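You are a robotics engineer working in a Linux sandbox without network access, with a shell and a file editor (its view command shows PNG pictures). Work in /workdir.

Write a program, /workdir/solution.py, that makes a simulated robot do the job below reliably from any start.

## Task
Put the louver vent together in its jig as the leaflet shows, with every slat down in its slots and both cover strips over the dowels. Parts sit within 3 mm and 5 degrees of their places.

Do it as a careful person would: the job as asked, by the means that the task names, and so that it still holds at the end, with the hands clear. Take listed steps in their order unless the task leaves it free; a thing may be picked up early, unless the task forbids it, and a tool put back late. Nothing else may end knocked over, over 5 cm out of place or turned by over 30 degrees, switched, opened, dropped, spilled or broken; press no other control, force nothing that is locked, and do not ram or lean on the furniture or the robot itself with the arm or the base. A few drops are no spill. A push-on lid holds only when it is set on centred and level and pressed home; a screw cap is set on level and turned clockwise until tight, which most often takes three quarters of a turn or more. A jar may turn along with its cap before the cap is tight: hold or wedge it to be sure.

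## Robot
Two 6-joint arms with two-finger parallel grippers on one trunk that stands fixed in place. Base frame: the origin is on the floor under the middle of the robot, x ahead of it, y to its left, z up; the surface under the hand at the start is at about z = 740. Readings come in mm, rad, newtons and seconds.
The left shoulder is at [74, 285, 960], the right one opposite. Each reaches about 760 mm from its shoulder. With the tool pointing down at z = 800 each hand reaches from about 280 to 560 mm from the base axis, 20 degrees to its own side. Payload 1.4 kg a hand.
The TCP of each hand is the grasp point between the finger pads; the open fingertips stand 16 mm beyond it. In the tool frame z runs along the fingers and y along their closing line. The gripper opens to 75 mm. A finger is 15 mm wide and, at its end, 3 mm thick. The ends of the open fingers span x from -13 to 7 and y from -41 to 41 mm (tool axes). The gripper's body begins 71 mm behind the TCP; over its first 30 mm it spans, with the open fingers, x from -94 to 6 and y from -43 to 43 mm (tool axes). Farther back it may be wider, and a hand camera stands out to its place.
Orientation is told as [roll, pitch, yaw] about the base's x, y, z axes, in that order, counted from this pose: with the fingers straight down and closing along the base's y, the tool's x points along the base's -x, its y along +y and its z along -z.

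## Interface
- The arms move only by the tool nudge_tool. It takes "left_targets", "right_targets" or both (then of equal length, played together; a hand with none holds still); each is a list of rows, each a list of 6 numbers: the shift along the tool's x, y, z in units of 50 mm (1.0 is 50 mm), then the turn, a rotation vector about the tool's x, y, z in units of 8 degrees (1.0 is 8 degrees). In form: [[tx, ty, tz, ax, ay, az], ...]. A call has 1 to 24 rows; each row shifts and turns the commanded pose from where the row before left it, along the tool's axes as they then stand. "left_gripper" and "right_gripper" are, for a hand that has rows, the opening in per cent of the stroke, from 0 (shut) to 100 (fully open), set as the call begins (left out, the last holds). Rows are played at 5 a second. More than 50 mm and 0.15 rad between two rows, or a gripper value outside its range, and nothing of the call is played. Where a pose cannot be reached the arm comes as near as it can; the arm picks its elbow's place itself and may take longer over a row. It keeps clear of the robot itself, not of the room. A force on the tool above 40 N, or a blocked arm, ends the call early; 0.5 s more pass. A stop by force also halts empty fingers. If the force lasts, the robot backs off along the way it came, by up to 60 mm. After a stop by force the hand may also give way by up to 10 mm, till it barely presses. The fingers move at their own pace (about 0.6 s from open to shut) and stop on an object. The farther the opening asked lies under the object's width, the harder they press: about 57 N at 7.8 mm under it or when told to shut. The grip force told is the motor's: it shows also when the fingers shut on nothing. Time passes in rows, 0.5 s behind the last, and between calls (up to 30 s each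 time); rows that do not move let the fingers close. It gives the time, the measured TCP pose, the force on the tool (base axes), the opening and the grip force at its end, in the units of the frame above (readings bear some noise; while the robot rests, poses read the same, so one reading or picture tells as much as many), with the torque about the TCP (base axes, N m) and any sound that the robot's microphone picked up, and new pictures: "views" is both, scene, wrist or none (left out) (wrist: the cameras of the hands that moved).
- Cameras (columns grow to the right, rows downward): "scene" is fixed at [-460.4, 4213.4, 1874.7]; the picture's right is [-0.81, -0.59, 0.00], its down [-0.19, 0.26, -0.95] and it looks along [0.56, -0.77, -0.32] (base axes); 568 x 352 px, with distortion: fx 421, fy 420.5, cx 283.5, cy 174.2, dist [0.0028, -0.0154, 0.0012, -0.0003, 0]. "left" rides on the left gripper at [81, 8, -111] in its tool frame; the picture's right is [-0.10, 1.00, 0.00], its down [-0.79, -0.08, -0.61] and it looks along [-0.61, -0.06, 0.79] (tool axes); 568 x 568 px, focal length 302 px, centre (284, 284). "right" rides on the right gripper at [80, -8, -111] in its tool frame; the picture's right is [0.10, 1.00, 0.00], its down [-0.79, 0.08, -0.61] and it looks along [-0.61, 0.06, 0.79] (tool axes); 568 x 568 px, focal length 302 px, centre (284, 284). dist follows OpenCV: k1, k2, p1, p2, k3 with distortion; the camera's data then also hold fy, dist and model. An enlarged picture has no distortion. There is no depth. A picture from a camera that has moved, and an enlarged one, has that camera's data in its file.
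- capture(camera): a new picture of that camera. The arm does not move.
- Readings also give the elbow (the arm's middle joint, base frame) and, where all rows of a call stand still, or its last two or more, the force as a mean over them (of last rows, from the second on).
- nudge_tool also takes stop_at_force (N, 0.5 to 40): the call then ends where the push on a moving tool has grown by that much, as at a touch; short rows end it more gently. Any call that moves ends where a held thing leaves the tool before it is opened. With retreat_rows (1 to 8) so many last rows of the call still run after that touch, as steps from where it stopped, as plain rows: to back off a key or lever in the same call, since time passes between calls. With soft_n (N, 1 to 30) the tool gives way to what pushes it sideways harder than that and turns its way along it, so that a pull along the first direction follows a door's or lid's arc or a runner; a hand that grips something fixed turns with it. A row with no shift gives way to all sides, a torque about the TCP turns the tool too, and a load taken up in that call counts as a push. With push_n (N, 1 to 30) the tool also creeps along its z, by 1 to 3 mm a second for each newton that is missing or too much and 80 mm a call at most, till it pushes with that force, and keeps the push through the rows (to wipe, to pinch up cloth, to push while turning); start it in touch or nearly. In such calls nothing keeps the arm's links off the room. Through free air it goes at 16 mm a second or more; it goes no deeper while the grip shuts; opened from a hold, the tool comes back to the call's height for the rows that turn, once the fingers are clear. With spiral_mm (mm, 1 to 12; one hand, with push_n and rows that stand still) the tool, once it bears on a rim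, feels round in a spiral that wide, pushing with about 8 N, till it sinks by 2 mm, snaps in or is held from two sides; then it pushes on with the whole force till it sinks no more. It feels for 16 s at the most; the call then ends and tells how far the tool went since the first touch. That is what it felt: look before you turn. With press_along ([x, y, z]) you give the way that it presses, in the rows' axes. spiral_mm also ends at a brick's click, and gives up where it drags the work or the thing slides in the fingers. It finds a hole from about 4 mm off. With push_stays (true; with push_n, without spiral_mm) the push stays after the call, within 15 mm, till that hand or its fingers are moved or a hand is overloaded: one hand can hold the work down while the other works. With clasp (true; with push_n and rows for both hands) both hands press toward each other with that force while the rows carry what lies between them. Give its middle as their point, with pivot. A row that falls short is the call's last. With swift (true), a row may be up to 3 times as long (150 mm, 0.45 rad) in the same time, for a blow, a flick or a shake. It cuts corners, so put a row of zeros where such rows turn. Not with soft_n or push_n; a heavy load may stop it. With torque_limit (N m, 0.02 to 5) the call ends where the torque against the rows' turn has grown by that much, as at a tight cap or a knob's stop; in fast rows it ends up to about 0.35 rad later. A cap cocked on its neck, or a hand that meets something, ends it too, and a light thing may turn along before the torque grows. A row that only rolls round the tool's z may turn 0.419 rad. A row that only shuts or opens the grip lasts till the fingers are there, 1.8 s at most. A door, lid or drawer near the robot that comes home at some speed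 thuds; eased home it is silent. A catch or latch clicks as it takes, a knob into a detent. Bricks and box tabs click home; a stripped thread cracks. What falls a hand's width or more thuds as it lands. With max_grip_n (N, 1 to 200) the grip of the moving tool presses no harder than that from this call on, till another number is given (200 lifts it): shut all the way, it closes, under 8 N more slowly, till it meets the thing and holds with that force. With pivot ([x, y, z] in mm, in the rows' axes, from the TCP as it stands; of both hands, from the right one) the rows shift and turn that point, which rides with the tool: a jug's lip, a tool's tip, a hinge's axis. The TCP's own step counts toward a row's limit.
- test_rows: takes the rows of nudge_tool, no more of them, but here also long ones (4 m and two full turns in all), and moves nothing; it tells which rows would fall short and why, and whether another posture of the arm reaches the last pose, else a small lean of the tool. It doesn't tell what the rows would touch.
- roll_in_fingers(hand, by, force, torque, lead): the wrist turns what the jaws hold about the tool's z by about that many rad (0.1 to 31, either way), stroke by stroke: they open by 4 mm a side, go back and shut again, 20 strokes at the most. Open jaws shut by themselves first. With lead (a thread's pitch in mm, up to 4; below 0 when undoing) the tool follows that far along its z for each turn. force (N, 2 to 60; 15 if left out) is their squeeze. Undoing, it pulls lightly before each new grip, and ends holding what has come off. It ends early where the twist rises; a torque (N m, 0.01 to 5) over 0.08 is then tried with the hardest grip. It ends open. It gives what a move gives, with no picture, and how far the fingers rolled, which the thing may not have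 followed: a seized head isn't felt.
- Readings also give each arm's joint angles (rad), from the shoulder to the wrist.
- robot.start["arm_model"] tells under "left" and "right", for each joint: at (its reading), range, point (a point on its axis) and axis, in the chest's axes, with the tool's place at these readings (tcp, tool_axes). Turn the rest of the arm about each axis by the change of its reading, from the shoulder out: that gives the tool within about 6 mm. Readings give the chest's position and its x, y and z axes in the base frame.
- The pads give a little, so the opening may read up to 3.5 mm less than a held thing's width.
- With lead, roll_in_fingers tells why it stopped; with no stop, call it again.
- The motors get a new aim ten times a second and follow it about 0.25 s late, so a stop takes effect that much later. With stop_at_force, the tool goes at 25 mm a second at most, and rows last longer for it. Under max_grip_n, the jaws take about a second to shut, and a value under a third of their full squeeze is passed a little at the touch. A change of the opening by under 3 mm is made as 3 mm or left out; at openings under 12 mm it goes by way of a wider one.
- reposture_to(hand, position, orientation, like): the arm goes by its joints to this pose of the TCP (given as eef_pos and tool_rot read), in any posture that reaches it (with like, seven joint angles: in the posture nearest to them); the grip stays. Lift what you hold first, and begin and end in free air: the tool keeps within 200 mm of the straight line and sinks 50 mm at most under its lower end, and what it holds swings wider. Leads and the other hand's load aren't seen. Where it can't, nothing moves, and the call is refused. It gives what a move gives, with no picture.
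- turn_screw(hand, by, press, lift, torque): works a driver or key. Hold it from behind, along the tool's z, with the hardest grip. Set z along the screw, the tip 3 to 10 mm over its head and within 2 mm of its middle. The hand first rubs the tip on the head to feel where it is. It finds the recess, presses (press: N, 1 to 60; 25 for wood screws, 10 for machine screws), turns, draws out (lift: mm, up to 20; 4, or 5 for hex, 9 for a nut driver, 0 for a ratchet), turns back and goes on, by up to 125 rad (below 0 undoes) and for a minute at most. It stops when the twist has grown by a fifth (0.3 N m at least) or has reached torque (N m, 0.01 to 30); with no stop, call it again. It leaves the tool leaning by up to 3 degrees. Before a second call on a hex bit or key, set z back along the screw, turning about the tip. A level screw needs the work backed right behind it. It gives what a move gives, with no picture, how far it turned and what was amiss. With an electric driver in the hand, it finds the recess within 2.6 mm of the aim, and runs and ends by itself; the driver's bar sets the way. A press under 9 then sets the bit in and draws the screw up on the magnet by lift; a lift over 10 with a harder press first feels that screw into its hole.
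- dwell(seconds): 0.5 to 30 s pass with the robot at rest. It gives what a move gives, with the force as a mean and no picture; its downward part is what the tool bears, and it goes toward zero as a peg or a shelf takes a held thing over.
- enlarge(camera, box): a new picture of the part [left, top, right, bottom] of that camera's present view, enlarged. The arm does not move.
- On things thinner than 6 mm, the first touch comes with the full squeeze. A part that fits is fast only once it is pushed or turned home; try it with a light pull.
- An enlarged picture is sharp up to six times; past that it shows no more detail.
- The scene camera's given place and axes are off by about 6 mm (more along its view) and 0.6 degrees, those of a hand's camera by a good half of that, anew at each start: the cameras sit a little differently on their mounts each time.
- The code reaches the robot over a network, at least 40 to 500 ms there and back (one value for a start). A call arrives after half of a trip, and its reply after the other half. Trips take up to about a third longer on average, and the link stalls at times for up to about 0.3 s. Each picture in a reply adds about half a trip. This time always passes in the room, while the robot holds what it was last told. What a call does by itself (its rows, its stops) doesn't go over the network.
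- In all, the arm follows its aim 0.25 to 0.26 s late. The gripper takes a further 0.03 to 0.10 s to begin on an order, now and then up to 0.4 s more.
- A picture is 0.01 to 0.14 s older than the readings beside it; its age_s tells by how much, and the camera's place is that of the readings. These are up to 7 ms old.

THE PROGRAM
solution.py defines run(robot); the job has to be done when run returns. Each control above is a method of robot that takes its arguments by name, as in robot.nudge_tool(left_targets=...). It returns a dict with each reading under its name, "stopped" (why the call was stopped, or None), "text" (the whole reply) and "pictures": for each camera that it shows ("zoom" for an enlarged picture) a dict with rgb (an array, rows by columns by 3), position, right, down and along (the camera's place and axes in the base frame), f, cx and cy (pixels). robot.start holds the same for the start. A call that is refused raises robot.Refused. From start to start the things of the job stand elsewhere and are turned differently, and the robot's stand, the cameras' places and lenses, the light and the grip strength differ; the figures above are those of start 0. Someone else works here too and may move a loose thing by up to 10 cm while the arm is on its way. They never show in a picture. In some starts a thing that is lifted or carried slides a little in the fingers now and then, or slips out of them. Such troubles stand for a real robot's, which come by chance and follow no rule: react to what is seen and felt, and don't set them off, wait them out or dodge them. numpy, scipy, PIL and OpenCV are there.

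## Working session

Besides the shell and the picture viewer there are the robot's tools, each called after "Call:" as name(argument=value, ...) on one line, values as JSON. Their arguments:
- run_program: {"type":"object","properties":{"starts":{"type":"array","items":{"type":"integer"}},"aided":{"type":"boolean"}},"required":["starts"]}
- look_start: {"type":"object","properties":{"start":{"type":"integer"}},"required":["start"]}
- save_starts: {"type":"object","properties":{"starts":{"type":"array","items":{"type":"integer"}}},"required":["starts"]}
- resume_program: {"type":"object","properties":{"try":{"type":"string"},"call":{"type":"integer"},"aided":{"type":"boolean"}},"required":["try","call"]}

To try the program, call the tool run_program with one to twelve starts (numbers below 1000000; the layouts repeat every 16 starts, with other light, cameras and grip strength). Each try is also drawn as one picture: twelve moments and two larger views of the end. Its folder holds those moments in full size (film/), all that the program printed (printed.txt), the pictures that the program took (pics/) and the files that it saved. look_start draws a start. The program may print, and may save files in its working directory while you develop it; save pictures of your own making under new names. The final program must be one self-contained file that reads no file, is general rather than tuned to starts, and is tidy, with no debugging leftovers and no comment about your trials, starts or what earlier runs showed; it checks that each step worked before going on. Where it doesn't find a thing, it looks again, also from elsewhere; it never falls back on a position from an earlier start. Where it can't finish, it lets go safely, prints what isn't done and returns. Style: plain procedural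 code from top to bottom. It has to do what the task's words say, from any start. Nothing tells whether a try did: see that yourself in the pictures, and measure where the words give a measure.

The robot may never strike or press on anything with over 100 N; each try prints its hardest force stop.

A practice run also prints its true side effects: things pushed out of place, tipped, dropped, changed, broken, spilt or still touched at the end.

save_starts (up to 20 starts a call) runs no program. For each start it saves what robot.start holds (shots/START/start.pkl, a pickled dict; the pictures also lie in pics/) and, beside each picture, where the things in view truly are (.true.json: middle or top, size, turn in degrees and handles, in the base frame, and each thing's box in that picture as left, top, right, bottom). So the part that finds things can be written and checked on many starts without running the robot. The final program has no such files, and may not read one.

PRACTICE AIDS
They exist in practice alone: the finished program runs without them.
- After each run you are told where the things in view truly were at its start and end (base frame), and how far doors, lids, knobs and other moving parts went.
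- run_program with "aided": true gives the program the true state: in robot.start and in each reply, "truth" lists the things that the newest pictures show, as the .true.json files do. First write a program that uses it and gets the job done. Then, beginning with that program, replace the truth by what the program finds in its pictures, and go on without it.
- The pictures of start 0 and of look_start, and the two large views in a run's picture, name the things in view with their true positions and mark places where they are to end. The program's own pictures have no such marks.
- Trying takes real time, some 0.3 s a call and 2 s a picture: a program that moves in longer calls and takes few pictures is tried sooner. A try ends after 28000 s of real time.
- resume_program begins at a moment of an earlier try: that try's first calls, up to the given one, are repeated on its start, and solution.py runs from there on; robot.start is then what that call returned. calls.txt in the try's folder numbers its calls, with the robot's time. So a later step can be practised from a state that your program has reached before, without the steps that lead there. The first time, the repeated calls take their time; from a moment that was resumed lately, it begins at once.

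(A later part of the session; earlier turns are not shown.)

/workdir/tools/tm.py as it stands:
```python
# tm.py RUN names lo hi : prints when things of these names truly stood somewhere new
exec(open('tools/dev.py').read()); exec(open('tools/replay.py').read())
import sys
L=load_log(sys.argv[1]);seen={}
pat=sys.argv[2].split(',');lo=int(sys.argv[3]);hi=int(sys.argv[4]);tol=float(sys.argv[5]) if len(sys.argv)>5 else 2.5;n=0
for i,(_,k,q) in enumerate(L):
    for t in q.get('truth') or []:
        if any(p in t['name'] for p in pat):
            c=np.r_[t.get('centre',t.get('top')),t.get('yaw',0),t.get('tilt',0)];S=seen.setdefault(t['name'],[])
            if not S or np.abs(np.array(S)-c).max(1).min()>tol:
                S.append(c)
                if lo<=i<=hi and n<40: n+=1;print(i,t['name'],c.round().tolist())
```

```bash
cd /workdir; awk -F'[][]' '$2>=168 && $2<=430' runs/024_start400/trace.txt | cut -c1-200; python3 tools/tm.py 024_start400 stile,rail 160 450 1.5
```

```text
[168]   refit near stile True v [43, 44] moved [-0.4  0.1 -0.3  0.5  0.1  0. ] tally [123, 141, 36, 48] [90, 102, 12, 17]
[168]   off [ 0.5  0.1 -0.   0.5 -0.1 -0.5] F 
[168] SEAT 2 left rail t=362 cpu=32
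[169] LEG rail 2 right cost 12.6 tip [14.8  0.   0.4] z [-0.41, 0.0, -0.91] open 58 askew 0 stop [363.3  -9.3 860.2] aloft True
[173]   refit rail 2 False v [45] moved [0. 0. 0. 0. 0. 0.] tally [10, 62, 1, 24]
[176]   refit rail 2 False v [46] moved [0. 0. 0. 0. 0. 0.] tally [15, 81, 1, 28]
[176] SETBACK in take : the rail 2 was not where it had been
[177]   search ['rail 2']
[184]   find ['rail 2'] True [('rail 2', [606.0, -301.0, 759.0], 88)] v 47 48
[186] LEG rail 2 right cost 16.8 tip [30.2  0.   0.4] z [-0.41, 0.0, -0.91] open 75 askew 16 stop [ 419.6 -155.4  905. ] aloft True
[189]   refit rail 2 True v [49] moved [ 0.1 -2.9 -0.  -0.3 -0.   0.1] tally [63, 75, 12, 15]
[192]   grip r 0 -> 37.8 56.8N
[196]   refit rail 2 True v [50] moved [ 0.1  0.3 -0.4 -0.  -0.6 -0.6] tally [16, 19, 0, 0]
[197] LEG rail 2 right cost 11.1 tip [30.2  0.   0.5] z [-0.42, -0.0, -0.91] stop [ 492.4 -159.2  914.4] aloft True
[198]   DROP rail 2 ['go', 'g', 'leave', 'g'] [ 581.9 -229.6  861.1]
[200] SETBACK in go : the arm was stopped
[202]   search ['rail 2']
[209]   find ['rail 2'] True [('rail 2', [625.0, -237.0, 760.0], -73)] v 51 52
[211] LEG rail 2 right cost 17.7 tip [-0.5 -0.  -1.9] z [0.71, 0.0, 0.71] open 58 askew 14 stop [ 464.4 -109.3  916.2] aloft True
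[215]   refit rail 2 True v [54] moved [ 1.6 -1.1  1.8  0.1 -0.6 -0.1] tally [29, 39, 0, 0]
[218]   refit rail 2 True v [55] moved [-0.4 -0.5  0.6  0.1  0.1 -0. ] tally [33, 54, 11, 13]
[223]   settle r 4 [-0.9  0.5 -1.3 -0.2 -0.1  0.2]
[225]   grip r 0 -> 37.7 57.2N
[229]   refit rail 2 True v [56] moved [ 0.5  0.1 -2.6 -0.1  0.1 -0.9] tally [16, 18, 4, 5]
[230] LEG rail 2 right cost 10.7 tip [-1.  -0.1  0.6] z [0.71, 0.01, 0.71] stop [486.4  24.6 924.8] aloft True
[230]   park ['left']
[237]   settle r 3 [ 0.3 -0.1 -0.3  0.1  0.   0.1]
[238] LEG rail 2 left cost 5.3 tip [14.7  0.  -3. ] z [0.0, 0.0, -1.0] open 58 askew 0 lift 0.0 rel 54
[242]   refit rail 2 True v [57] moved [-0.4 -0.1 -0.4  0.1  0.3 -0.3] tally [39, 49, 10, 12]
[244]   settle l 2 [-1.2 -0.5 -0.1  0.  -0.1 -0.3]
[246]   grip l 0 -> 45.4 56.9N
[247]   grip r 57 -> 47.5 0.1N
[250]   refit rail 2 False v [58] moved [0. 0. 0. 0. 0. 0.] tally [8, 32, 0, 0]
[251] LEG rail 2 left cost 0.0 tip [14.7  0.  -3. ] z [0.0, 0.0, -1.0] lift 0.0 rel 71
[255]   TEXT heard: thud, thud
[257] SETBACK in settle : the hand did not get to its place
[258] LEG rail 2 left cost 1.0 tip [14.7  0.  -3. ] z [0.0, 0.0, -1.0] lift 0.0 rel 54
[260]   settle l 1 [-2.  -0.6  0.1  0.2 -0.4  0.1]
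[266]   refit rail 2 True v [59, 60] moved [-35.1   0.1   9.9   0.3  -1.5   0.1] tally [58, 67, 10, 13] [20, 21, 6, 6]
[266] SETBACK in put_in : the rail 2 had slid in the fingers
[267] LEG rail 2 left cost 8.1 tip [ 49.5  -0.2 -14.1] z [-0.03, -0.0, -1.0] stop [405.5 361.2 759. ] aloft False
[271]   refit rail 2 True v [61] moved [ 0.2  0.  -0.4 -0.4 -0.1 -0.1] tally [48, 57, 20, 25]
[275]   grip l 56 -> 55.7 0.1N
[277]   off [-42.3 123.1 -14.2 -50.1  62.7 -12.7] F 
[277] LEG rail 2 left cost 0.5 tip [-0.7  0.  -3. ] z [0.0, 0.0, -1.0] open 58 askew 0 lift 0.0 rel 54
[280]   refit rail 2 True v [62] moved [-0.4  0.5  0.5 -0.1  0.1  0.2] tally [47, 49, 10, 12]
[284]   grip l 0 -> 37.7 56.8N
[288]   refit rail 2 True v [63] moved [ 0.   0.1  0.  -0.1 -0.1  0.2] tally [18, 20, 0, 0]
[289] LEG rail 2 left cost 0.0 tip [-0.7 -0.1 -3. ] z [-0.0, 0.0, -1.0] lift 0.0 rel 54
[289]   park ['right']
[293]   settle l 1 [-0.1  0.6  2.8  0.1  0.1  0.2]
[299]   refit rail 2 True v [64, 65] moved [ 0.3 -0.1  0.3 -0.5  0.4  0. ] tally [63, 75, 18, 25] [18, 20, 0, 0]
[303]   settle l 4 [-1.4 -0.2 -3.2  0.1 -0.4 -0. ]
[305]   off [ 2.9  1.2 25.4  2.9  2.3 27. ] F [-1.4, 0.3, 10.8]
[306]   off [ 2.2  1.3 25.6  2.2  1.4 27.2] F [0.9, 0.8, 8.8]
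[307]   off [ 2.   1.1 25.7  2.   1.2 26.4] F [2.5, 0.3, 11.8]
[308] SETBACK in put_in : the rail 2 did not go in
[309] LEG rail 2 left cost 1.0 tip [-1.   0.  -3.3] z [0.0, 0.01, -1.0] lift 0.0 rel 54
[312]   settle l 2 [ 0.6 -1.5  0.4  0.   0.2  0.2]
[318]   refit rail 2 True v [67, 68] moved [  1.8   0.1   1.3   0.3 -10.3  -0.1] tally [64, 73, 21, 25] [14, 16, 0, 0]
[322]   settle l 4 [ 0.7 -0.4  0.4  0.2  0.2 -0.1]
[324]   off [-4.1 -1.8 22.1 -4.2  0.4 17.4] F [1.0, 1.1, 6.8]
[325]   off [-3.9 -1.1 22.  -4.   0.1 16.9] F [1.1, 2.2, 8.3]
[326]   off [-4.1 -0.6 21.9 -4.2  0.1 15.6] F [-0.2, 0.2, 10.3]
[327] SETBACK in put_in : the rail 2 did not go in
[328] LEG rail 2 left cost 4.1 tip [-3.6 -0.1 -4.1] z [-0.18, 0.01, -0.98] lift 0.0 rel 54
[331]   settle l 2 [ 0.3  2.9  0.9 -0.7 -0.   0.1]
[337]   refit rail 2 True v [70, 71] moved [  1.4  -0.   -0.2   0.1 -18.2  -0.2] tally [43, 46, 11, 12] [19, 20, 3, 3]
[337] SETBACK in put_in : the rail 2 had slid in the fingers
[338] LEG rail 2 left cost 8.4 tip [-5.9 -0.1 -2.2] z [-0.47, 0.0, -0.88] stop [387.9 399.  759. ] aloft False
[343]   refit rail 2 True v [72] moved [-0.2  0.  -0.3  0.4  0.2 -0.1] tally [35, 49, 15, 22]
[347]   grip l 56 -> 55.6 0.0N
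[349]   off [-33.4 210.4 -13.1 -94.5  50.4 -11.2] F 
[349] LEG rail 2 left cost 0.6 tip [-0.7  0.  -1.5] z [0.21, 0.0, -0.98] open 58 askew 0 lift 0.0 rel 54
[354]   refit rail 2 True v [74] moved [ 0.5 -1.4 -0.5  0.1 -0.3  0.2] tally [44, 46, 11, 12]
[356]   settle l 2 [ 0.8 -0.6  0.3 -0.   0.1  0.1]
[358]   grip l 0 -> 37.7 56.9N
[362]   refit rail 2 True v [75] moved [-0.5  0.   0.3  0.   0.3  0.2] tally [38, 46, 0, 0]
[363] LEG rail 2 left cost 0.0 tip [-0.2 -0.  -1.8] z [0.21, -0.0, -0.98] lift 0.0 rel 54
[363]   park ['right']
[375]   refit rail 2 True v [77, 78] moved [ 0.6  0.   0.1 -0.2  0.1 -0. ] tally [64, 77, 17, 21] [40, 46, 0, 0]
[379] SETBACK in settle : the hand did not get to its place
[380] LEG rail 2 left cost 1.0 tip [-0.8 -0.  -1.9] z [0.22, 0.0, -0.98] lift 0.0 rel 54
[388]   refit rail 2 True v [80, 81] moved [-0.1  0.   0.1  0.2 -0.2 -0. ] tally [63, 79, 19, 25] [38, 45, 0, 0]
[392] SETBACK in settle : the hand did not get to its place
[393] LEG rail 2 left cost 4.0 tip [-0.6 -0.1 -1.9] z [0.21, -0.0, -0.98] lift 0.0 rel 54
[395]   settle l 1 [0.9 0.5 0.4 0.  0.  0.2]
[402]   refit rail 2 True v [83, 84] moved [  2.   -0.1   0.3  -0.2 -12.2  -0.1] tally [68, 79, 21, 25] [19, 20, 0, 0]
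[406]   settle l 4 [-3.8 -1.  -4.3  0.1 -0.8 -0.1]
[408]   off [ 3.  -2.7 19.   2.9  2.5 21.5] F [-1.4, 1.2, 8.9]
[409]   off [ 2.9 -2.1 19.6  2.8  0.9 20.4] F [1.3, 1.3, 8.7]
[410]   off [ 2.6 -2.5 19.   2.6  0.5 20.1] F [-0.2, 1.0, 11.3]
[411] SETBACK in put_in : the rail 2 did not go in
[412] LEG rail 2 left cost 8.6 tip [-3.  -0.  -1.6] z [-0.0, 0.0, -1.0] stop [432.8 354.  759. ] aloft False
[416]   refit rail 2 True v [85] moved [  4.3  -0.2   1.1  -1.8 -16.9  -0.1] tally [45, 82, 2, 4]
[418]   STOPPED stopped in row 10 (left hand): the arm was blocked; the commanded pose is now the measured one
[418] SETBACK in glide : the arm was stopped
[419]   put_away ['left']
[420]   STOPPED stopped in row 10 (left hand): the arm was blocked; the commanded pose is now the measured one
[420] SETBACK in go : the arm was stopped
[421]   put_away ['left']
[422]   STOPPED stopped in row 9 (left hand): the arm was blocked; the commanded pose is now the measured one
[422] SETBACK in go : the arm was stopped
[423]   put_away ['left']
[424]   STOPPED stopped in row 9 (left hand): the arm was blocked; the commanded pose is now the measured one
[424] SETBACK in go : the arm was stopped
[425]   put_away ['left']
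[426]   STOPPED stopped in row 9 (left hand): the arm was blocked; the commanded pose is now the measured one
[426] SETBACK in go : the arm was stopped
[428]   off [-43.6  41.   34.1 -46.1   9.3  47.5] F 
[428]   search ['rail 2']
171 short rail [614.0, -299.0, 759.0, -92.0, 0.0]
192 short rail [626.0, -299.0, 761.0, -108.0, 8.0]
193 short rail [621.0, -299.0, 777.0, -108.0, 7.0]
194 short rail [621.0, -299.0, 816.0, -108.0, 6.0]
198 short rail [587.0, -224.0, 860.0, -97.0, 28.0]
199 short rail [631.0, -236.0, 759.0, -74.0, 180.0]
199 short rail [716.0, -288.0, 759.0, 78.0, 0.0]
225 short rail [632.0, -235.0, 759.0, -58.0, 179.0]
225 short rail [775.0, -284.0, 759.0, 119.0, 0.0]
226 short rail [628.0, -233.0, 780.0, -58.0, 179.0]
227 short rail [626.0, -234.0, 817.0, -58.0, 179.0]
231 short rail [627.0, -234.0, 819.0, -58.0, 179.0]
233 short rail [618.0, -116.0, 895.0, -39.0, 129.0]
234 short rail [489.0, 20.0, 913.0, 11.0, 86.0]
235 short rail [487.0, 22.0, 909.0, 11.0, 86.0]
236 short rail [489.0, 23.0, 923.0, 12.0, 85.0]
247 short rail [488.0, 23.0, 919.0, 12.0, 85.0]
248 short rail [483.0, 8.0, 907.0, 4.0, 101.0]
252 short rail [512.0, 97.0, 911.0, 132.0, 62.0]
252 slotted stile [529.0, 120.0, 775.0, -90.0, 90.0]
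253 short rail [489.0, 263.0, 833.0, -178.0, 24.0]
254 short rail [490.0, 264.0, 829.0, -177.0, 22.0]
255 slotted stile [108.0, 423.0, 19.0, 143.0, 0.0]
255 short rail [377.0, 283.0, 815.0, 179.0, 12.0]
256 short rail [408.0, 278.0, 822.0, 180.0, 4.0]
257 short rail [419.0, 275.0, 824.0, 180.0, 1.0]
259 short rail [422.0, 273.0, 822.0, 180.0, 1.0]
260 short rail [424.0, 272.0, 826.0, -180.0, 2.0]
268 short rail [411.0, 361.0, 798.0, 165.0, 1.0]
272 short rail [410.0, 361.0, 777.0, 165.0, 0.0]
273 short rail [411.0, 362.0, 779.0, 166.0, 0.0]
274 short rail [413.0, 363.0, 759.0, 166.0, 0.0]
285 short rail [413.0, 363.0, 784.0, 166.0, 0.0]
286 short rail [412.0, 363.0, 824.0, 165.0, 1.0]
292 short rail [464.0, 277.0, 816.0, 180.0, 0.0]
293 short rail [464.0, 275.0, 814.0, 180.0, 1.0]
300 short rail [464.0, 274.0, 810.0, -180.0, 3.0]
302 slotted stile [527.0, 121.0, 775.0, -91.0, 90.0]
303 short rail [465.0, 274.0, 806.0, -180.0, 6.0]
304 short rail [464.0, 274.0, 800.0, 180.0, 12.0]
```

```bash
cd /workdir; sed -n 84,301p src/e_motion.py
```

```text
def postures_between(hand, start, goal, wide, count=300):
    """Random postures near the way between two; in half of them the tool keeps the tilt of the nearer end."""
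    rng = JOB['rng']
    along = np.clip(rng.uniform(-0.25, 1.25, (count, 1)), 0, 1)
    T, end = (true_pose(hand, start + t * (goal - start))[0] for t in (along, np.round(along)))
    M = T @ inv(end)
    yaw = np.degrees(np.arctan2(M[:, 1, 0] - M[:, 0, 1], M[:, 0, 0] + M[:, 1, 1]))
    T[::2, :3, :3] = (spin(z=yaw) @ end)[::2, :3, :3]
    T[:, :3, 3] += rng.normal((0, 0, 50), 45, (count, 3)) * (wide, wide, min(wide + 0.3, 1.3))
    a, room = solve(hand, T @ spin(*rng.normal(0, (6, 6, 12), (count, 3)).T * wide))
    return a[room > 0]


def find_path(hand, goal, width, margin):
    """Joint readings to pass through on a free way to the goal, or None."""
    start = ARM[hand]['angles']
    bodies, others, load = obstacles(), present_balls(OTHER[hand]), load_of(hand)

    def distances(a):
        arms = balls(hand, a, width, load)
        apart = [clearance(arms, bodies, others), clearance(arms, []) - headroom(), own_room(hand, a) + margin - 5]
        if load:
            apart += [over_bench((true_pose(hand, a)[0] @ load[1])[:, :3, 3]),
                      clearance(arms[:, arms[0, :, 3] == 0], [(np.eye(4), 'beam')])]
        return np.array(apart).T

    def spare(a):
        """Near the two ends of the way the arm may be as close to things, and as low, as it is there."""
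        from_ends = np.linalg.norm((a[:, None] - (start, goal)) * JOINT_MM, axis=2)
        return (distances(a) - np.minimum((at_ends - 3 + from_ends[..., None] / 7).min(1), margin)).min(1)

    def free(a, b):
        return spare(np.linspace(a, b, int(np.linalg.norm((a - b) * JOINT_MM) / 18) + 3)).min() > 0

    nodes = np.array([start, goal])
    at_ends = distances(nodes)
    if free(start, goal):
        return nodes
    for wide in (0.4, 1, 1.6, 2.5):
        nodes = np.vstack([nodes, postures_between(hand, start, goal, wide)])
        room = spare(nodes)
        nodes, room = nodes[room > 0], np.minimum(room[room > 0], 25)
        apart = cdist(nodes * JOINT_MM, nodes * JOINT_MM) + 1
        height = np.maximum(true_pose(hand, nodes)[0][:, 2, 3] - TABLE - 100, 0)
        costs = apart * (1 + apart / (4 * (room + room[:, None]) + 120) + (height + height[:, None]) / 300)
        checked = np.zeros(costs.shape, bool)
        for _ in range(60):
            before, way = dijkstra(costs, indices=1, return_predecessors=True)[1], [0]
            while way[-1] > 1 or len(way) == 1:
                way.append(before[way[-1]])
            if way[-1] < 0:
                break
            for i, j in zip(way, way[1:]):
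                if not checked[i, j] and not free(nodes[i], nodes[j]):
                    costs[i, j] = costs[j, i] = 0
                checked[i, j] = True
            if costs[way[:-1], way[1:]].all():
                for k in way[1:-1]:
                    if free(nodes[way[way.index(k) - 1]], nodes[way[way.index(k) + 1]]):
                        way.remove(k)
                return nodes[way]
    return None


# ---------------------------------------------------------------- moving
# The joints are soft and stick. A wobble that dies away leaves them in the middle of their
# friction, and what then remains between command and reading is kept as the arm's bias.

class Setback(Exception):
    """A step did not work out; the part is looked at and planned for afresh."""


class DeadEnd(Exception):
    """The job cannot go on."""


PADS = shift(-3, 0, 8)
WOBBLE = np.radians([0.6, 1, -1.3, 1, 0.9, 0.9])    # at each joint, a good deal more than its friction holds


def command_for(hand, a):
    T, bias = forward(hand, a)[0], ARM[hand]['bias']
    return frame(T[..., :3, 3] + bias[:3], turn(bias[3:]) @ T[..., :3, :3])


def within_range(hand, a, spare):
    """Joint readings kept off their ends. An arm stretched too far is drawn straight in toward its shoulder."""
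    bend = np.maximum(0.1 + 2 * spare - a[..., 2:3], 0)
    return np.clip(a + bend * (0, -0.49, 1, -0.51, 0, 0), ARM[hand]['low'] + spare, ARM[hand]['high'] - spare)


def within_reach(hand, T):
    return true_pose(hand, within_range(hand, solve(hand, T)[0], 0.08))[0]


def play(hand, commands, width=None, **options):
    """Send poses to an arm, each drawn back to within its reach. False if it did not get through."""
    arm = ARM[hand]
    commands = forward(hand, within_range(hand, angles(hand, np.array(commands))[0], 0.02))[0]
    if width is not None:
        options[hand + '_gripper'] = float(np.clip(100 * width / STROKE, 0, 100))
    while len(commands):
        rows = []
        while len(commands) and len(rows) < 24:
            row = untwist(inv(arm['command']) @ commands[0]) / spread(50, 8)
            size = max(np.linalg.norm(row[:3]), np.linalg.norm(row[3:]), 0.98) / 0.98
            rows.append((row / size).tolist())
            arm['command'] = arm['command'] @ twist(row / size * spread(50, 8))
            arm['trail'].append(arm['command'])
            commands = commands[int(size == 1):]
        reply = JOB['robot'].nudge_tool(**{hand + '_targets': rows}, **options)
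        take_reading(reply)
        if reply['stopped'] or 'out of reach' in reply['text']:
            reached = np.argmin([np.dot(gap(T, arm['read']), (1, 3)) for T in arm['trail'][-len(rows):]])
            del arm['trail'][reached - len(rows):]
            arm.update(command=arm['read'], jammed=any(part in reply['text'] for part in ("robot's body", 'other arm')))
            JOB['shyness'] += 3 * arm['jammed']
            return False
    return True


def back_out(hand):
    """Take an arm that has come too near the robot itself a little way back along the way it came."""
    arm, way = ARM[hand], [ARM[hand]['command']]
    while arm['trail'] and np.dot(gap(way[-1], arm['read']), (1, 3)) < 50:
        way.append(arm['trail'].pop())
    arm['jammed'] = False
    play(hand, way[1:] + way[-1:] * 2)
    arm['command'] = command_for(hand, arm['angles'])


def between(A, B, mm):
    """Poses along the straight way from A to B, at most mm apart at a hand's length from the tool."""
    far, degrees = gap(A, B)
    count = int(max(far, 3 * degrees) / mm) + 1
    return A @ twist(untwist(inv(A) @ B) * np.arange(1, count + 1)[:, None] / count)


def aims(hand, T, push):
    """Joint aims so far beyond the true pose T that the pads press there with this force, and the
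    strain of it: from 1 on the robot would call the arm blocked or keep it from its own body."""
    a = solve(hand, T)[0]
    there, points, axes = forward(hand, a)
    beyond = (np.cross((T @ PADS)[..., None, :3, 3] - points, push) * axes).sum(-1) / 1000 / STIFFNESS
    far = np.linalg.norm((forward(hand, a + beyond)[0] - there)[..., :3, 3], axis=-1)
    near = np.minimum(own_room(hand, a), 0) - own_room(hand, a + beyond)
    return a + beyond, np.max([far / 215, np.abs(beyond).max(-1) / 0.36, 1 + near / 30], 0)


def glide(hand, poses, mm=10, jiggle=0, shake=0, push=(0, 0, 0)):
    """Take the tool straight through true poses by mm a row, jiggling on the way and wobbling at the end.

    With push, the pads press with that force on the way, or with as much of it as the arm can give."""
    commands = [ARM[hand]['command']]
    for T in poses:
        options = (aims(hand, T, np.multiply(push, share)) for share in np.linspace(1, 0, 21))
        a = next(a for a, strain in options if strain <= 1)
        commands.extend(between(commands[-1], command_for(hand, a), mm))
    fading = np.linspace(max(shake, jiggle), 0, 2 + int(11 * max(shake, jiggle)))
    sizes = np.r_[np.full(len(commands) - 1, jiggle), fading]
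    a = angles(hand, np.array(commands[1:] + commands[-1:] * len(fading)))[0]
    if not play(hand, forward(hand, a + np.outer(sizes * (-1) ** np.arange(len(a)), WOBBLE))[0]):
        raise Setback('the arm was stopped')


def settle(hand, T, mm=10, within=1.0):
    """Bring the tool to rest at a true pose in free air."""
    arm, before = ARM[hand], ARM[hand]['bias']
    for count in range(4):
        glide(hand, [T], mm, shake=1)
        turned = Rotation.from_matrix(arm['command'][:3, :3] @ arm['read'][:3, :3].T).as_rotvec()
        bias = np.r_[(arm['command'] - arm['read'])[:3, 3], turned]
        arm['bias'] = arm['bias'] + (bias - arm['bias']) * (0.6 if count else 1)
        far, degrees = gap(pose(hand), T)
        if far < within * (1 + count / 4) and degrees < 0.4 * within:
            return
    if far > 4 + 2 * within:
        arm['bias'] = before
        raise Setback('the hand did not get to its place')


def set_grip(hand, width):
    play(hand, [ARM[hand]['command']] * 5, width)


def park(hand):
    """Fold an arm and swing it out to its side, as far as there is room."""
    swing = np.array([60, 45, 30, 10, 80]) * np.sign(ARM[hand]['base'][1])
    T = frame(ARM[hand]['base'] + 965 * UP) @ spin(z=swing) @ shift(x=235) @ spin(y=185)
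    T = T[np.argmax(clearance(balls(hand, solve(hand, T)[0], STROKE, load_of(hand)), obstacles()) > 30)]
    if gap(pose(hand), T)[0] > 30:
        go(hand, T, first=False)


def go(hand, T, width=None, first=True):
    """Take the tool through free air to a true pose. An empty arm that is in the way makes room."""
    arm, other = ARM[hand], OTHER[hand]
    if arm['jammed']:
        back_out(hand)
    goal = solve(hand, within_reach(hand, T))[0]
    widest = max(arm['width'], width or 0)
    crowded = clearance(balls(hand, goal, widest, load_of(hand)), [], present_balls(other)) < 30
    can_park = first and not ARM[other]['holds']
    way = None if crowded and can_park else find_path(hand, goal, widest, 20)
    if way is None and can_park:
        park(other)
        return go(hand, T, width, False)
    way = find_path(hand, goal, widest, 10) if way is None else way
    if way is None:
        raise Setback('there is no free way')
    along = np.r_[0, np.cumsum(np.linalg.norm(np.diff(way, axis=0) * JOINT_MM, axis=1) + 1e-6)]
    count = int(along[-1] / (20 if arm['holds'] else 28)) + 4
    pace = np.minimum(np.minimum(np.arange(count), np.arange(count)[::-1]) + 1, 4)
    stations = np.cumsum(pace) / pace.sum() * along[-1]
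    a = np.array([np.interp(stations, along, column) for column in way.T]).T
    if not play(hand, command_for(hand, np.vstack([a, a[-1:], a[-1:]])), width):
        raise Setback('the arm was stopped')
```

```bash
cd /workdir; cat src/g_grasps.py
```

```text
# ---------------------------------------------------------------- grasps and seats
# A grasp is the tool's pose in the part's frame. A seat's frame lies where the part's middle is to
# end, x along the part, y outward and z against the way in.

# Per kind: how deep the fingertips go, the off-centre distance that costs one point, the hover height.
HANDLING = {'near stile': (22, 50, 32), 'far stile': (22, 50, 32), 'rail': (22, 50, 42), 'strip': (20, 65, 36),
            'slat': (12, 45, 62), 'dowel': (14, 30, 55)}
EXTRA_LEG = 7.0
DOWEL_PUSHES = (4, 9, 14, 18, 22, 25, 28, 30, 32, 33, 33, 33)    # N, one after the other till it is home
GIVE = 0.25    # mm per N by which the hand gives way unread


def symmetries(kind):
    if kind == 'dowel':
        roll, flip = grid(np.arange(0, 360, 15), (0, 180))
        return spin(x=roll) @ spin(z=flip)
    count = {'rail': 2, 'strip': 4, 'slat': 4}.get(kind, 1)
    return spin([0, 0, 180, 0], [0, 0, 0, 180], [0, 180, 0, 0])[:count]


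def grasps(kind):
    """The grasps that differ by more than a symmetry, with their widths and costs."""
    depth, lever, _ = HANDLING[kind]
    x, y, z = MODEL[kind]['half']
    if kind == 'dowel':
        pitch = np.r_[np.arange(-60, 61, 15), np.tile([-105, -90, -75, 75, 90, 105], 2)]
        offset = np.r_[np.full(9, x - depth / 2), np.repeat([x - 11, 0], 6)]
        pad = np.where(np.abs(pitch) > 70, 12, 16 - depth / 2)
        across = shift(offset) @ spin(y=pitch - 90) @ shift(1, 0, -pad)
        side, pad = grid((1, -4), (13, 15.5))
        by_ends = spin(z=90) @ shift(side, 0, -pad)
        widths = np.repeat([2 * y, 2 * x], [len(across), len(by_ends)])
        return np.vstack([across, by_ends]), widths, np.r_[np.minimum((pitch / 30) ** 2, 5), 8 + np.abs(side) / 4]
    rolls = (0, 90) if len(symmetries(kind)) == 4 else (0, 90, 180, 270)
    flips = (0, 180) if len(symmetries(kind)) == 1 else (0,)
    roll, flip, offset, pitch = grid(rolls, flips, np.linspace(12 - x, x - 12, 15), (-45, -35, -24, -12, 0, 12, 24, 35))
    across, high = np.where(roll % 180, z, y), np.where(roll % 180, y, z)
    tips = high - np.minimum(depth, 2 * high - np.minimum(high / 2.4, 2.5)) + 7.7 * np.abs(np.sin(np.radians(pitch)))
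    G = spin(x=roll) @ shift(offset, 0, tips) @ spin(z=flip) @ spin(y=180 + pitch) @ shift(0.7, 0, -16)
    return G, 2 * across, (offset / lever) ** 2 + (pitch / 35) ** 2 + 2.0 * (roll != 0)


def list_seats():
    """The seats in the jig's frame, in the leaflet's order, each with the points of others that it hangs on."""
    seats = {}

    def seat(title, kind, F, anchors=(), fit=np.eye(4)):
        anchors = [(seats[other], np.array(point, float)) for other, *point in anchors]
        seats[title] = dict(title=title, kind=kind, frame=shift(z=BOARD) @ F, fit=fit, anchors=anchors,
                            name=None, leg=None)

    x, y = HOLE
    depths, sides = (('far', x), ('near', -x)), (('left', y), ('right', -y))
    for depth, X in depths:
        seat(depth + ' stile', depth + ' stile', shift(X, 0, 19) @ spin(z=-90 * np.sign(X)), fit=spin(z=180 * (X < 0)))
    for side, Y in sides:
        seat(side + ' rail', 'rail', shift(0, Y, 19) @ spin(z=180 * (Y < 0)),
             [(d + ' stile', X, Y, 30) for d, X in depths])
    for (side, Y), (depth, X) in itertools.product(sides, depths):
        seat(f'{depth} {side} dowel', 'dowel', shift(X, Y, 29), [(side + ' rail', X, Y, 50)], spin(y=-90))
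    sunk = (19 - SLOT_FLOOR - 3 * np.sin(np.radians(SLANT))) / np.cos(np.radians(SLANT)) - 18
    for k, top in enumerate(SLOT_TOPS):
        seat(f'slat {k + 1} from the left', 'slat', shift(0, -top, 38) @ spin(x=SLANT) @ shift(0, -0.4, -sunk),
             [(d + ' stile', X, -top, 50) for d, X in depths])
    for depth, X in depths:
        seat(depth + ' strip', 'strip', shift(X, 0, 44) @ spin(z=-90 * np.sign(X)),
             [(f'{depth} {side} dowel', X, Y, 68) for side, Y in sides])
    return list(seats.values())


def seat_frame(seat):
    """A seat's frame in the room, moved with the parts that it hangs on."""
    F = seat['frame']
    moves = [put(NODE[other['name']]['T'] @ inv(other['frame'] @ other['fit']), [point])[0] - point
             for other, point in seat['anchors']]
    if moves:
        F = shift(*np.mean(moves, 0)[:2]) @ F
    if len(moves) == 2:
        span = seat['anchors'][1][1] - seat['anchors'][0][1]
        F = frame(F[:3, 3], turn(UP * np.cross(span, moves[1] - moves[0])[2] / (span @ span)) @ F[:3, :3])
    return pose('jig') @ F


def leans(kind):
    """How a part may stand off its seat when it is let go, and what that costs."""
    if kind == 'slat':
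        return shift(z=np.array([1.5, 10, 18, 26])), np.array([0, 1, 2, 3])
    strip, (_, y, z) = kind == 'strip', MODEL[kind]['half']
    roll = np.array({'dowel': [0], 'rail': [0, -3, -6]}.get(kind, [0, -3, 3, -6, 6, -9, 9] + [-12, 12] * strip))
    lift = y * np.abs(np.sin(np.radians(roll))) + np.interp(np.abs(roll), (6, 9, 12), (0, 6.3, 8.5)) * strip
    return shift(z=lift - z) @ spin(x=roll) @ shift(z=z), np.abs(roll) / 2.5 + (np.abs(roll) > 6) * strip


def way_out(name):
    """The way in which a part is lifted: up, or a standing slat along its slots. None for a part in a hand."""
    z = pose(name)[:3, 2]
    if NODE[name]['parent'] in HANDS:
        return None
    return z * np.sign(z[2]) if NODE[name]['kind'] == 'slat' and abs(z[2]) > 0.6 else UP


def back_off(T, mm, way=UP):
    """A tool pose drawn back along a way in the room or, with None, along the fingers."""
    return T @ shift(z=-mm) if way is None else frame(mm * way) @ T


def reach_cost(hand, *tools):
    room = np.min([solve(hand, T)[1] for T in tools], 0)
    return np.where(room > 0, 2 * np.exp(-np.maximum(room, 0) / 8), np.inf)


def best_holds(hand, name, tools, away, costs, widths, spares, room):
    """For each grasp (first axis) its cheapest variant with room for the open fingers and nothing else between them."""
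    best, variant, opening = np.full(len(tools), np.inf), np.zeros(len(tools), int), np.zeros(len(tools))
    g, v = np.nonzero(costs < np.inf)
    costs = costs[g, v] + reach_cost(hand, tools[g, v], away[g, v])
    queue, rest = np.argsort(costs), obstacles([name])
    for _ in range(12):
        queue = queue[costs[queue] < np.minimum(best[g[queue]], best.min() + 10)]
        batch, queue = queue[:150], queue[150:]
        for width, (spare, extra) in itertools.product(np.unique(widths[g[batch]]), spares):
            k = batch[(widths[g[batch]] == width) & (costs[batch] + extra < best[g[batch]])]
            wide = min(width + spare, STROKE)
            a = solve(hand, np.array([tools[g[k], v[k]], away[g[k], v[k]]]))[0]
            for n, free, shut in zip(k, room(balls(hand, a, wide)).min(0), clearance(balls(hand, a[0], width), rest)):
                total = costs[n] + extra + max(3.5 - free, 0)
                if free > 0.2 and shut > -1.5 and total < best[g[n]]:
                    best[g[n]], variant[g[n]], opening[g[n]] = total, v[n], wide
    return best, variant, opening


def ways_to_take(hand, name, G, widths, costs):
    """Per grasp: the cost, the tool's pose in the part's frame before the fingers shut, and the opening.

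    What lies far off may be taken askew: it comes square to the pads as they shut."""
    kind, T, aloft = NODE[name]['kind'], pose(name), NODE[name]['parent'] in HANDS
    rolls, yaws = [0, -8, 8, -16, 16, -23, 23, -30, 30], [0, -14, 14, -28, 28]
    if aloft or kind == 'dowel':
        rolls, yaws = [0], [0] if aloft or abs(T[2, 0]) > 0.5 else yaws + [-42, 42]
    elif kind == 'slat':
        rolls, yaws = [0, -4, 4, -8, 8, -12, 12, -16, 16, -20, 20], [0]
    s, roll, yaw = grid(np.arange(len(symmetries(kind))), rolls, yaws)
    tools = T @ symmetries(kind)[s] @ G[:, None]
    costs = np.where(aloft | (tools[..., 2, 2] < -0.3), costs[:, None] + np.abs(roll) / 5.5 + np.abs(yaw) / 8, np.inf)
    pads = frame(put(tools, [(-3, 0, 8)])[..., 0, :]) @ spin(z=np.degrees(np.arctan2(T[1, 0], T[0, 0])))
    tools = pads @ shift(z=np.abs(roll) / 7) @ spin(z=yaw) @ spin(x=roll) @ inv(pads) @ tools
    bodies, others = obstacles(), present_balls(OTHER[hand], False)

    def room(arms):
        free = clearance(arms, bodies)
        return np.minimum(free - 25, clearance(arms, [(T, kind)], others)) if aloft else free

    spares = ((20, 0), (28, 0.2), (37, 0.4), (13, 0.8), (7, 2.5))
    cost, v, opening = best_holds(hand, name, tools, back_off(tools, 35, way_out(name)), costs, widths, spares, room)
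    return cost, inv(T) @ tools[np.arange(len(G)), v], opening


def ways_to_seat(hand, name, seat, G, widths, costs):
    """Per grasp: the cost, the part's pose in the seat's frame as it is let go, and the opening."""
    kind, F = NODE[name]['kind'], seat_frame(seat)
    M, extra = leans(kind)
    m, s = grid(np.arange(len(M)), np.arange(len(symmetries(kind))))
    parts = M[m] @ seat['fit'] @ symmetries(kind)[s]
    tools = F @ parts @ G[:, None]
    away = F @ shift(z=HANDLING[kind][2] - 12 - M[m, 2, 3]) @ parts @ G[:, None]
    sideways = np.abs(tools[..., :3, 1] @ F[:3, 2]) < 0.5    # no finger is under the part when it is let go
    costs = np.where(sideways & (tools[..., 2, 2] < -0.2), costs[:, None] + extra[m], np.inf)
    if kind == 'dowel':
        costs = costs + (aims(hand, tools, -DOWEL_PUSHES[-1] * UP)[1] / 0.62) ** 4
    bodies, spares = obstacles([name]), ((16, 0), (9, 0.4))
    cost, v, opening = best_holds(hand, name, tools, away, costs, widths, spares, lambda arms: clearance(arms, bodies))
    return cost, parts[v], opening


def self_clear(kind, G):
    """True where the hand's body and camera keep clear of the part that it holds."""
    body = np.concatenate([put(G, PALM_BALLS[:, :3]), np.tile(PALM_BALLS[:, 3:], (len(G), 1, 1))], -1)
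    return clearance(body + (0, 0, 2000, 0), [(shift(z=2000), kind)]) > 3


def find_stopover(name, G, widths, giver, before, taker, after, aloft):
    """A leg to a place on the table or in the air from which a second grasp gets the part to its seat."""
    rng, kind, count = JOB['rng'], NODE[name]['kind'], 30000
    S, bodies, way = symmetries(kind), obstacles([name]), None if aloft else UP
    i, j = (rng.choice(len(G), count, p=unit(np.exp((c.min() - c) / 6)) ** 2) for c in (before, after))
    if aloft:
        T = frame(rng.uniform((240, -160, 850), (520, 160, 930), (count, 3)), Rotation.random(count, rng).as_matrix())
    else:
        height, (low, high) = TABLE + MODEL[kind]['half'][2], JOB['bench']
        T = level_pose(vacant(name, rng.uniform((*low[:2], 0), (700, high[1], 360), (count, 3)), height), height)
    gives, outline = T @ G[i[:len(T)]], corners(MODEL[kind]['half'] * (not aloft))
    costs = before[i[:len(T)]] + reach_cost(giver, gives, back_off(gives, 45, way))
    costs += EXTRA_LEG + aloft + np.linalg.norm(T[:, :3, 3] - pose(name)[:3, 3], axis=1) / 250
    k = np.flatnonzero((costs < np.inf) & (over_bench(put(T, outline)).min(1) > (40 if aloft else 0)))
    k = k[point_clearance(marks(name, shift(z=20 * (not aloft)) @ T[k]), bodies) > (30 if aloft else 13)]
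    if not len(k):
        return []
    k = rng.choice(k, count)    # each of the places that are left is tried with several second grasps
    T, gives, i = T[k], gives[k], i[k]
    takes = T @ S[rng.integers(len(S), size=count)] @ G[j]
    costs = costs[k] + after[j] + reach_cost(taker, takes, back_off(takes, 45, way))
    k = np.flatnonzero(costs < np.inf)
    if aloft:
        rough = np.vstack([PALM_BALLS[6::3], (0, 0, 8, 9), (-30, 0, -30, 25)])
        giving, taking = put(gives[k], rough[:, :3]), put(takes[k], rough[:, :3])
        apart = np.linalg.norm(giving[:, :, None] - taking[:, None], axis=-1)
        k = k[(apart - rough[:, 3] - rough[:, 3:]).min((1, 2)) > 15]
    for n in k[np.argsort(costs[k])[:400]]:
        giving = balls(giver, solve(giver, gives[n])[0], widths[i[n]] + 16)
        taking = balls(taker, solve(taker, takes[n])[0], widths[j[n]] + 20)
        if (clearance(np.vstack([giving, taking]), bodies) > (30 if aloft else 4)
                and (not aloft or clearance(taking, [], giving) > 8)):
            return [dict(cost=costs[n], hand=giver, grasp=i[n], stopover=T[n], aloft=aloft)]
    return []


def plan_leg(name, seat, anyhow):
    """The next leg of a part's way to its seat: which hand takes it how, and where it goes. None if there is none.

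    With anyhow, a part that lies badly is taken even if no way leads on from that grasp."""
    kind, holder = NODE[name]['kind'], NODE[name]['parent']
    G, widths, costs = grasps(kind)
    costs = np.where(self_clear(kind, G), costs + JOB['rng'].uniform(0, len(JOB['setbacks']), len(G)), np.inf)
    if holder in HANDS:
        G = np.vstack([G, [inv(NODE[name]['T'])]])
        widths, costs = np.r_[widths, ARM[holder]['width']], np.r_[costs, np.inf]
    takes, puts, legs = {}, {}, []
    for hand in HANDS:
        own = np.where(np.arange(len(G)) == len(G) - 1, 0, np.inf)
        takes[hand] = (own,) if hand == holder else ways_to_take(hand, name, G, widths, costs + 5 * (holder in HANDS))
        puts[hand] = ways_to_seat(hand, name, seat, G, widths, takes[hand][0])
        misses = ARM[hand]['misses'] if hand == holder else 0
        legs.append(dict(cost=puts[hand][0].min() + misses ** 2, hand=hand, grasp=puts[hand][0].argmin()))
        if anyhow and holder not in HANDS:
            legs.append(dict(cost=takes[hand][0].min() + 100, hand=hand, grasp=takes[hand][0].argmin()))
    if min(leg['cost'] for leg in legs) > EXTRA_LEG + 2:
        after = {hand: ways_to_seat(hand, name, seat, G, widths, costs)[0] for hand in HANDS}
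        for giver, taker, aloft in itertools.product(HANDS, HANDS, (True, False)):
            least = takes[giver][0].min() + after[taker].min() + EXTRA_LEG
            possible = giver != taker if aloft else kind not in ('slat', 'dowel')
            if possible and least < min(leg['cost'] for leg in legs):
                legs += find_stopover(name, G, widths, giver, takes[giver][0], taker, after[taker], aloft)
    leg = min(legs, key=lambda leg: leg['cost'])
    if np.isinf(leg['cost']):
        return None
    hand, g = leg['hand'], leg['grasp']
    leg.update(name=name, grasp=G[g], width=widths[g], part=puts[hand][1][g], release=puts[hand][2][g])
    if hand != holder:
        leg.update(approach=takes[hand][1][g], opening=takes[hand][2][g])
    return leg
```

```bash
cd /workdir; grep -n "DROP\|SETBACK\|SEAT 1[5-8]\|find\|put_away" runs/024_start403/trace.txt | awk -F'[][]' '$2>1000' | cut -c1-170 | head -70; python3 tools/tm.py 024_start403 strip 900 1742 8 | head -40;  echo; grep -n "DROP\|SETBACK\|find\|put_away" runs/024_start409/trace.txt | awk -F'[][]' '$2>780' | cut -c1-150 | head -14; python3 tools/tm.py 024_start409 slat 780 900 4
```

```text
427:[1028] SEAT 17 near strip t=2119 cpu=205
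433:[1039] SETBACK in take : the fingers missed the strip 2
435:[1047]   find ['strip 2'] False [] v 246 247
436:[1051]   find ['strip 2'] True [('strip 2', [712.0, 115.0, 748.0], -86)] v 246 248
442:[1064] SETBACK in take : the fingers missed the strip 2
444:[1072]   find ['strip 2'] False [] v 251 252
445:[1076]   find ['strip 2'] False [] v 251 253
446:[1080]   find ['strip 2'] True [('strip 2', [717.0, 118.0, 747.0], 88)] v 251 254
447:[1082] SETBACK in next_leg : no way to take it was found
449:[1090]   find ['strip 2'] False [] v 255 256
450:[1094]   find ['strip 2'] False [] v 255 257
451:[1098]   find ['strip 2'] True [('strip 2', [717.0, 118.0, 747.0], 88)] v 255 258
452:[1100] SETBACK in next_leg : no way to take it was found
454:[1108]   find ['strip 2'] False [] v 259 260
455:[1112]   find ['strip 2'] False [] v 259 261
456:[1116]   find ['strip 2'] True [('strip 2', [716.0, 119.0, 747.0], 88)] v 259 262
457:[1118] SETBACK in next_leg : no way to take it was found
459:[1126]   find ['strip 2'] False [] v 263 264
460:[1130]   find ['strip 2'] True [('strip 2', [716.0, 119.0, 748.0], 88)] v 263 265
461:[1132] SETBACK in next_leg : no way to take it was found
463:[1140]   find ['strip 2'] False [] v 266 267
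464:[1144]   find ['strip 2'] False [] v 266 268
465:[1148]   find ['strip 2'] False [] v 266 269
466:[1190]   find ['strip 2'] True [('strip 2', [720.0, 119.0, 745.0], -92)] v 266 282
467:[1192] SETBACK in next_leg : no way to take it was found
469:[1200]   find ['strip 2'] False [] v 283 284
470:[1204]   find ['strip 2'] False [] v 283 285
471:[1208]   find ['strip 2'] False [] v 283 286
472:[1250]   find ['strip 2'] True [('strip 2', [718.0, 119.0, 747.0], 88)] v 283 299
473:[1252] SETBACK in next_leg : no way to take it was found
475:[1260]   find ['strip 2'] False [] v 300 301
476:[1264]   find ['strip 2'] True [('strip 2', [717.0, 118.0, 747.0], 88)] v 300 302
477:[1266] SETBACK in next_leg : no way to take it was found
479:[1274]   find ['strip 2'] False [] v 303 304
480:[1278]   find ['strip 2'] False [] v 303 305
481:[1282]   find ['strip 2'] True [('strip 2', [719.0, 120.0, 745.0], 88)] v 303 306
482:[1284] SETBACK in next_leg : no way to take it was found
484:[1292]   find ['strip 2'] False [] v 307 308
485:[1296]   find ['strip 2'] False [] v 307 309
486:[1300]   find ['strip 2'] True [('strip 2', [717.0, 118.0, 747.0], 88)] v 307 310
487:[1302] SETBACK in next_leg : no way to take it was found
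489:[1310]   find ['strip 2'] False [] v 311 312
490:[1314]   find ['strip 2'] True [('strip 2', [718.0, 117.0, 745.0], -92)] v 311 313
491:[1316] SETBACK in next_leg : no way to take it was found
493:[1324]   find ['strip 2'] False [] v 314 315
494:[1328]   find ['strip 2'] True [('strip 2', [716.0, 120.0, 747.0], 88)] v 314 316
495:[1330] SETBACK in next_leg : no way to take it was found
497:[1338]   find ['strip 2'] False [] v 317 318
498:[1342]   find ['strip 2'] False [] v 317 319
499:[1346]   find ['strip 2'] False [] v 317 320
500:[1387]   find ['strip 2'] True [('strip 2', [718.0, 119.0, 746.0], 88)] v 317 333
501:[1389] SETBACK in next_leg : no way to take it was found
503:[1397]   find ['strip 2'] False [] v 334 335
504:[1401]   find ['strip 2'] True [('strip 2', [719.0, 118.0, 745.0], 88)] v 334 336
505:[1403] SETBACK in next_leg : no way to take it was found
507:[1411]   find ['strip 2'] False [] v 337 338
508:[1415]   find ['strip 2'] False [] v 337 339
509:[1419]   find ['strip 2'] True [('strip 2', [719.0, 119.0, 745.0], 88)] v 337 340
510:[1421] SETBACK in next_leg : no way to take it was found
512:[1429]   find ['strip 2'] False [] v 341 342
513:[1433]   find ['strip 2'] False [] v 341 343
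514:[1437]   find ['strip 2'] False [] v 341 344
516:[1483]   find ['strip 2'] True [('strip 2', [720.0, 119.0, 745.0], 88)] v 341 357
517:[1485] SETBACK in next_leg : no way to take it was found
519:[1493]   find ['strip 2'] False [] v 358 359
520:[1497]   find ['strip 2'] False [] v 358 360
521:[1501]   find ['strip 2'] True [('strip 2', [717.0, 118.0, 747.0], 88)] v 358 361
522:[1503] SETBACK in next_leg : no way to take it was found
524:[1511]   find ['strip 2'] False [] v 362 363
525:[1515]   find ['strip 2'] False [] v 362 364
901 cover strip [516.0, 451.0, 770.0, 0.0, 1.0]
902 cover strip [516.0, 451.0, 809.0, 0.0, 1.0]
906 cover strip [623.0, 190.0, 867.0, -69.0, 10.0]
907 cover strip [631.0, 133.0, 868.0, -82.0, 13.0]
908 cover strip [697.0, 136.0, 746.0, -80.0, 180.0]
933 cover strip [619.0, 582.0, 768.0, -163.0, 1.0]
934 cover strip [619.0, 583.0, 805.0, -163.0, 1.0]
944 cover strip [607.0, 583.0, 794.0, -167.0, 1.0]
945 cover strip [607.0, 576.0, 774.0, -168.0, 2.0]
946 cover strip [607.0, 575.0, 746.0, -168.0, 0.0]
974 cover strip [602.0, 572.0, 805.0, -168.0, 1.0]
982 cover strip [596.0, 535.0, 794.0, 162.0, 1.0]
983 cover strip [595.0, 536.0, 772.0, 162.0, 1.0]
985 cover strip [599.0, 539.0, 746.0, 162.0, 0.0]
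997 cover strip [597.0, 538.0, 807.0, 162.0, 1.0]
1001 cover strip [614.0, 90.0, 833.0, 93.0, 11.0]
1002 cover strip [608.0, 78.0, 828.0, 91.0, 11.0]
1010 cover strip [609.0, 69.0, 821.0, 90.0, 12.0]
1014 cover strip [610.0, 70.0, 812.0, 90.0, 12.0]
1015 cover strip [610.0, 70.0, 803.0, 90.0, 12.0]
1022 cover strip [610.0, 70.0, 796.0, 90.0, 0.0]
1038 cover strip [705.0, 126.0, 746.0, -85.0, 180.0]

305:[791]   DROP slat 7 ['go', 'g', 'put_in', 'g'] [ 313.1 -207.7  848.9]
306:[793] SETBACK in go : the arm was stopped
309:[802]   find ['slat 7'] True [('slat 7', [335.0, -231.0, 761.0], -123)] v 185 186
320:[823] SETBACK in go : the arm was stopped
323:[832]   find ['slat 7'] True [('slat 7', [366.0, -191.0, 779.0], 63)] v 189 190
331:[849] SETBACK in take : the fingers missed the slat 7
334:[858]   find ['slat 7'] False [] v 193 194
335:[862]   find ['slat 7'] True [('slat 7', [375.0, -194.0, 776.0], 61)] v 193 195
345:[884] SETBACK in take : the fingers missed the slat 7
348:[892]   find ['slat 7'] False [] v 200 201
349:[897]   find ['slat 7'] True [('slat 7', [390.0, -209.0, 774.0], -121)] v 200 202
356:[911] SETBACK in take : the fingers missed the slat 7
359:[921]   find ['slat 7'] True [('slat 7', [404.0, -216.0, 772.0], -130)] v 205 206
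366:[937] SETBACK in next_leg : no way to take it was found
788 louver slat [279.0, -273.0, 795.0, -175.0, 91.0]
789 louver slat [278.0, -272.0, 835.0, 179.0, 90.0]
791 louver slat [311.0, -214.0, 848.0, -89.0, 82.0]
792 louver slat [335.0, -237.0, 761.0, -33.0, 7.0]
815 louver slat [250.0, -272.0, 766.0, 123.0, 90.0]
815 louver slat [335.0, -237.0, 787.0, -33.0, 8.0]
816 louver slat [335.0, -237.0, 827.0, -33.0, 8.0]
818 louver slat [351.0, -126.0, 890.0, -18.0, 58.0]
823 louver slat [363.0, -192.0, 787.0, 170.0, 152.0]
824 louver slat [250.0, -272.0, 766.0, -177.0, 90.0]
824 louver slat [366.0, -196.0, 778.0, 155.0, 162.0]
847 louver slat [374.0, -203.0, 776.0, 152.0, 163.0]
848 louver slat [250.0, -272.0, 766.0, -170.0, 90.0]
882 louver slat [391.0, -214.0, 774.0, 149.0, 165.0]
```

```bash
cd /workdir; cat tools/rd.py; python3 tools/rd.py 024_start401 left 170 178; for r in runs/02[24]_*; do awk '/grip . 0 ->/{g=NR} /refit/ && NR<=g+2 && !/slat|dowel/ {print $0~/True/?"T":"F"}' $r/trace.txt; done | sort | uniq -c
```

```text
exec(open('tools/dev.py').read()); exec(open('tools/replay.py').read())
import sys
L=load_log(sys.argv[1]);h=sys.argv[2]
for i in range(int(sys.argv[3]),int(sys.argv[4])+1):
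    n,k,q=L[i]
    if n in('capture','enlarge'):continue
    print(i,n,len(k.get(h+'_targets',[])),q[h+'_eef_pos'],q[h+'_wrist_force'],q[h+'_width'],np.round(q[h+'_joint angles'],2).tolist(),(q['stopped'] or '')[:150])
170 nudge_tool 5 [549.5, 73.2, 773.4] [0.4, -0.1, 0.4] 37.6 [0.29, 1.31, 0.0, 0.61, 1.23, 1.35, 1.8] 
171 nudge_tool 15 [546.8, 76.5, 794.4] [-0.1, -0.1, -1.3] 37.6 [0.29, 1.3, 0.0, 0.56, 1.32, 1.36, 1.8] 
172 nudge_tool 7 [541.4, 78.8, 830.3] [1.4, 0.0, -1.7] 37.6 [0.29, 1.24, 0.0, 0.51, 1.42, 1.36, 1.8] 
173 dwell 0 [541.4, 78.8, 830.3] [1.5, -0.5, -1.8] 37.6 [0.29, 1.24, 0.0, 0.51, 1.42, 1.36, 1.8] 
175 dwell 0 [541.4, 78.8, 830.4] [0.9, -0.2, -1.6] 37.6 [0.29, 1.24, 0.0, 0.51, 1.42, 1.36, 1.8] 
176 nudge_tool 24 [400.0, 219.4, 835.2] [1.2, 0.4, -1.1] 37.6 [0.18, 0.86, 0.0, 1.27, 1.3, 1.52, 0.17] 
177 nudge_tool 14 [401.4, 225.6, 834.8] [0.2, -0.5, -0.8] 37.6 [0.17, 0.86, 0.0, 1.28, 1.3, 1.52, 0.16] 
178 nudge_tool 14 [399.6, 224.6, 838.2] [0.0, 0.8, -0.3] 37.6 [0.17, 0.85, 0.0, 1.28, 1.3, 1.52, 0.16] 
      3 F
    187 T
```

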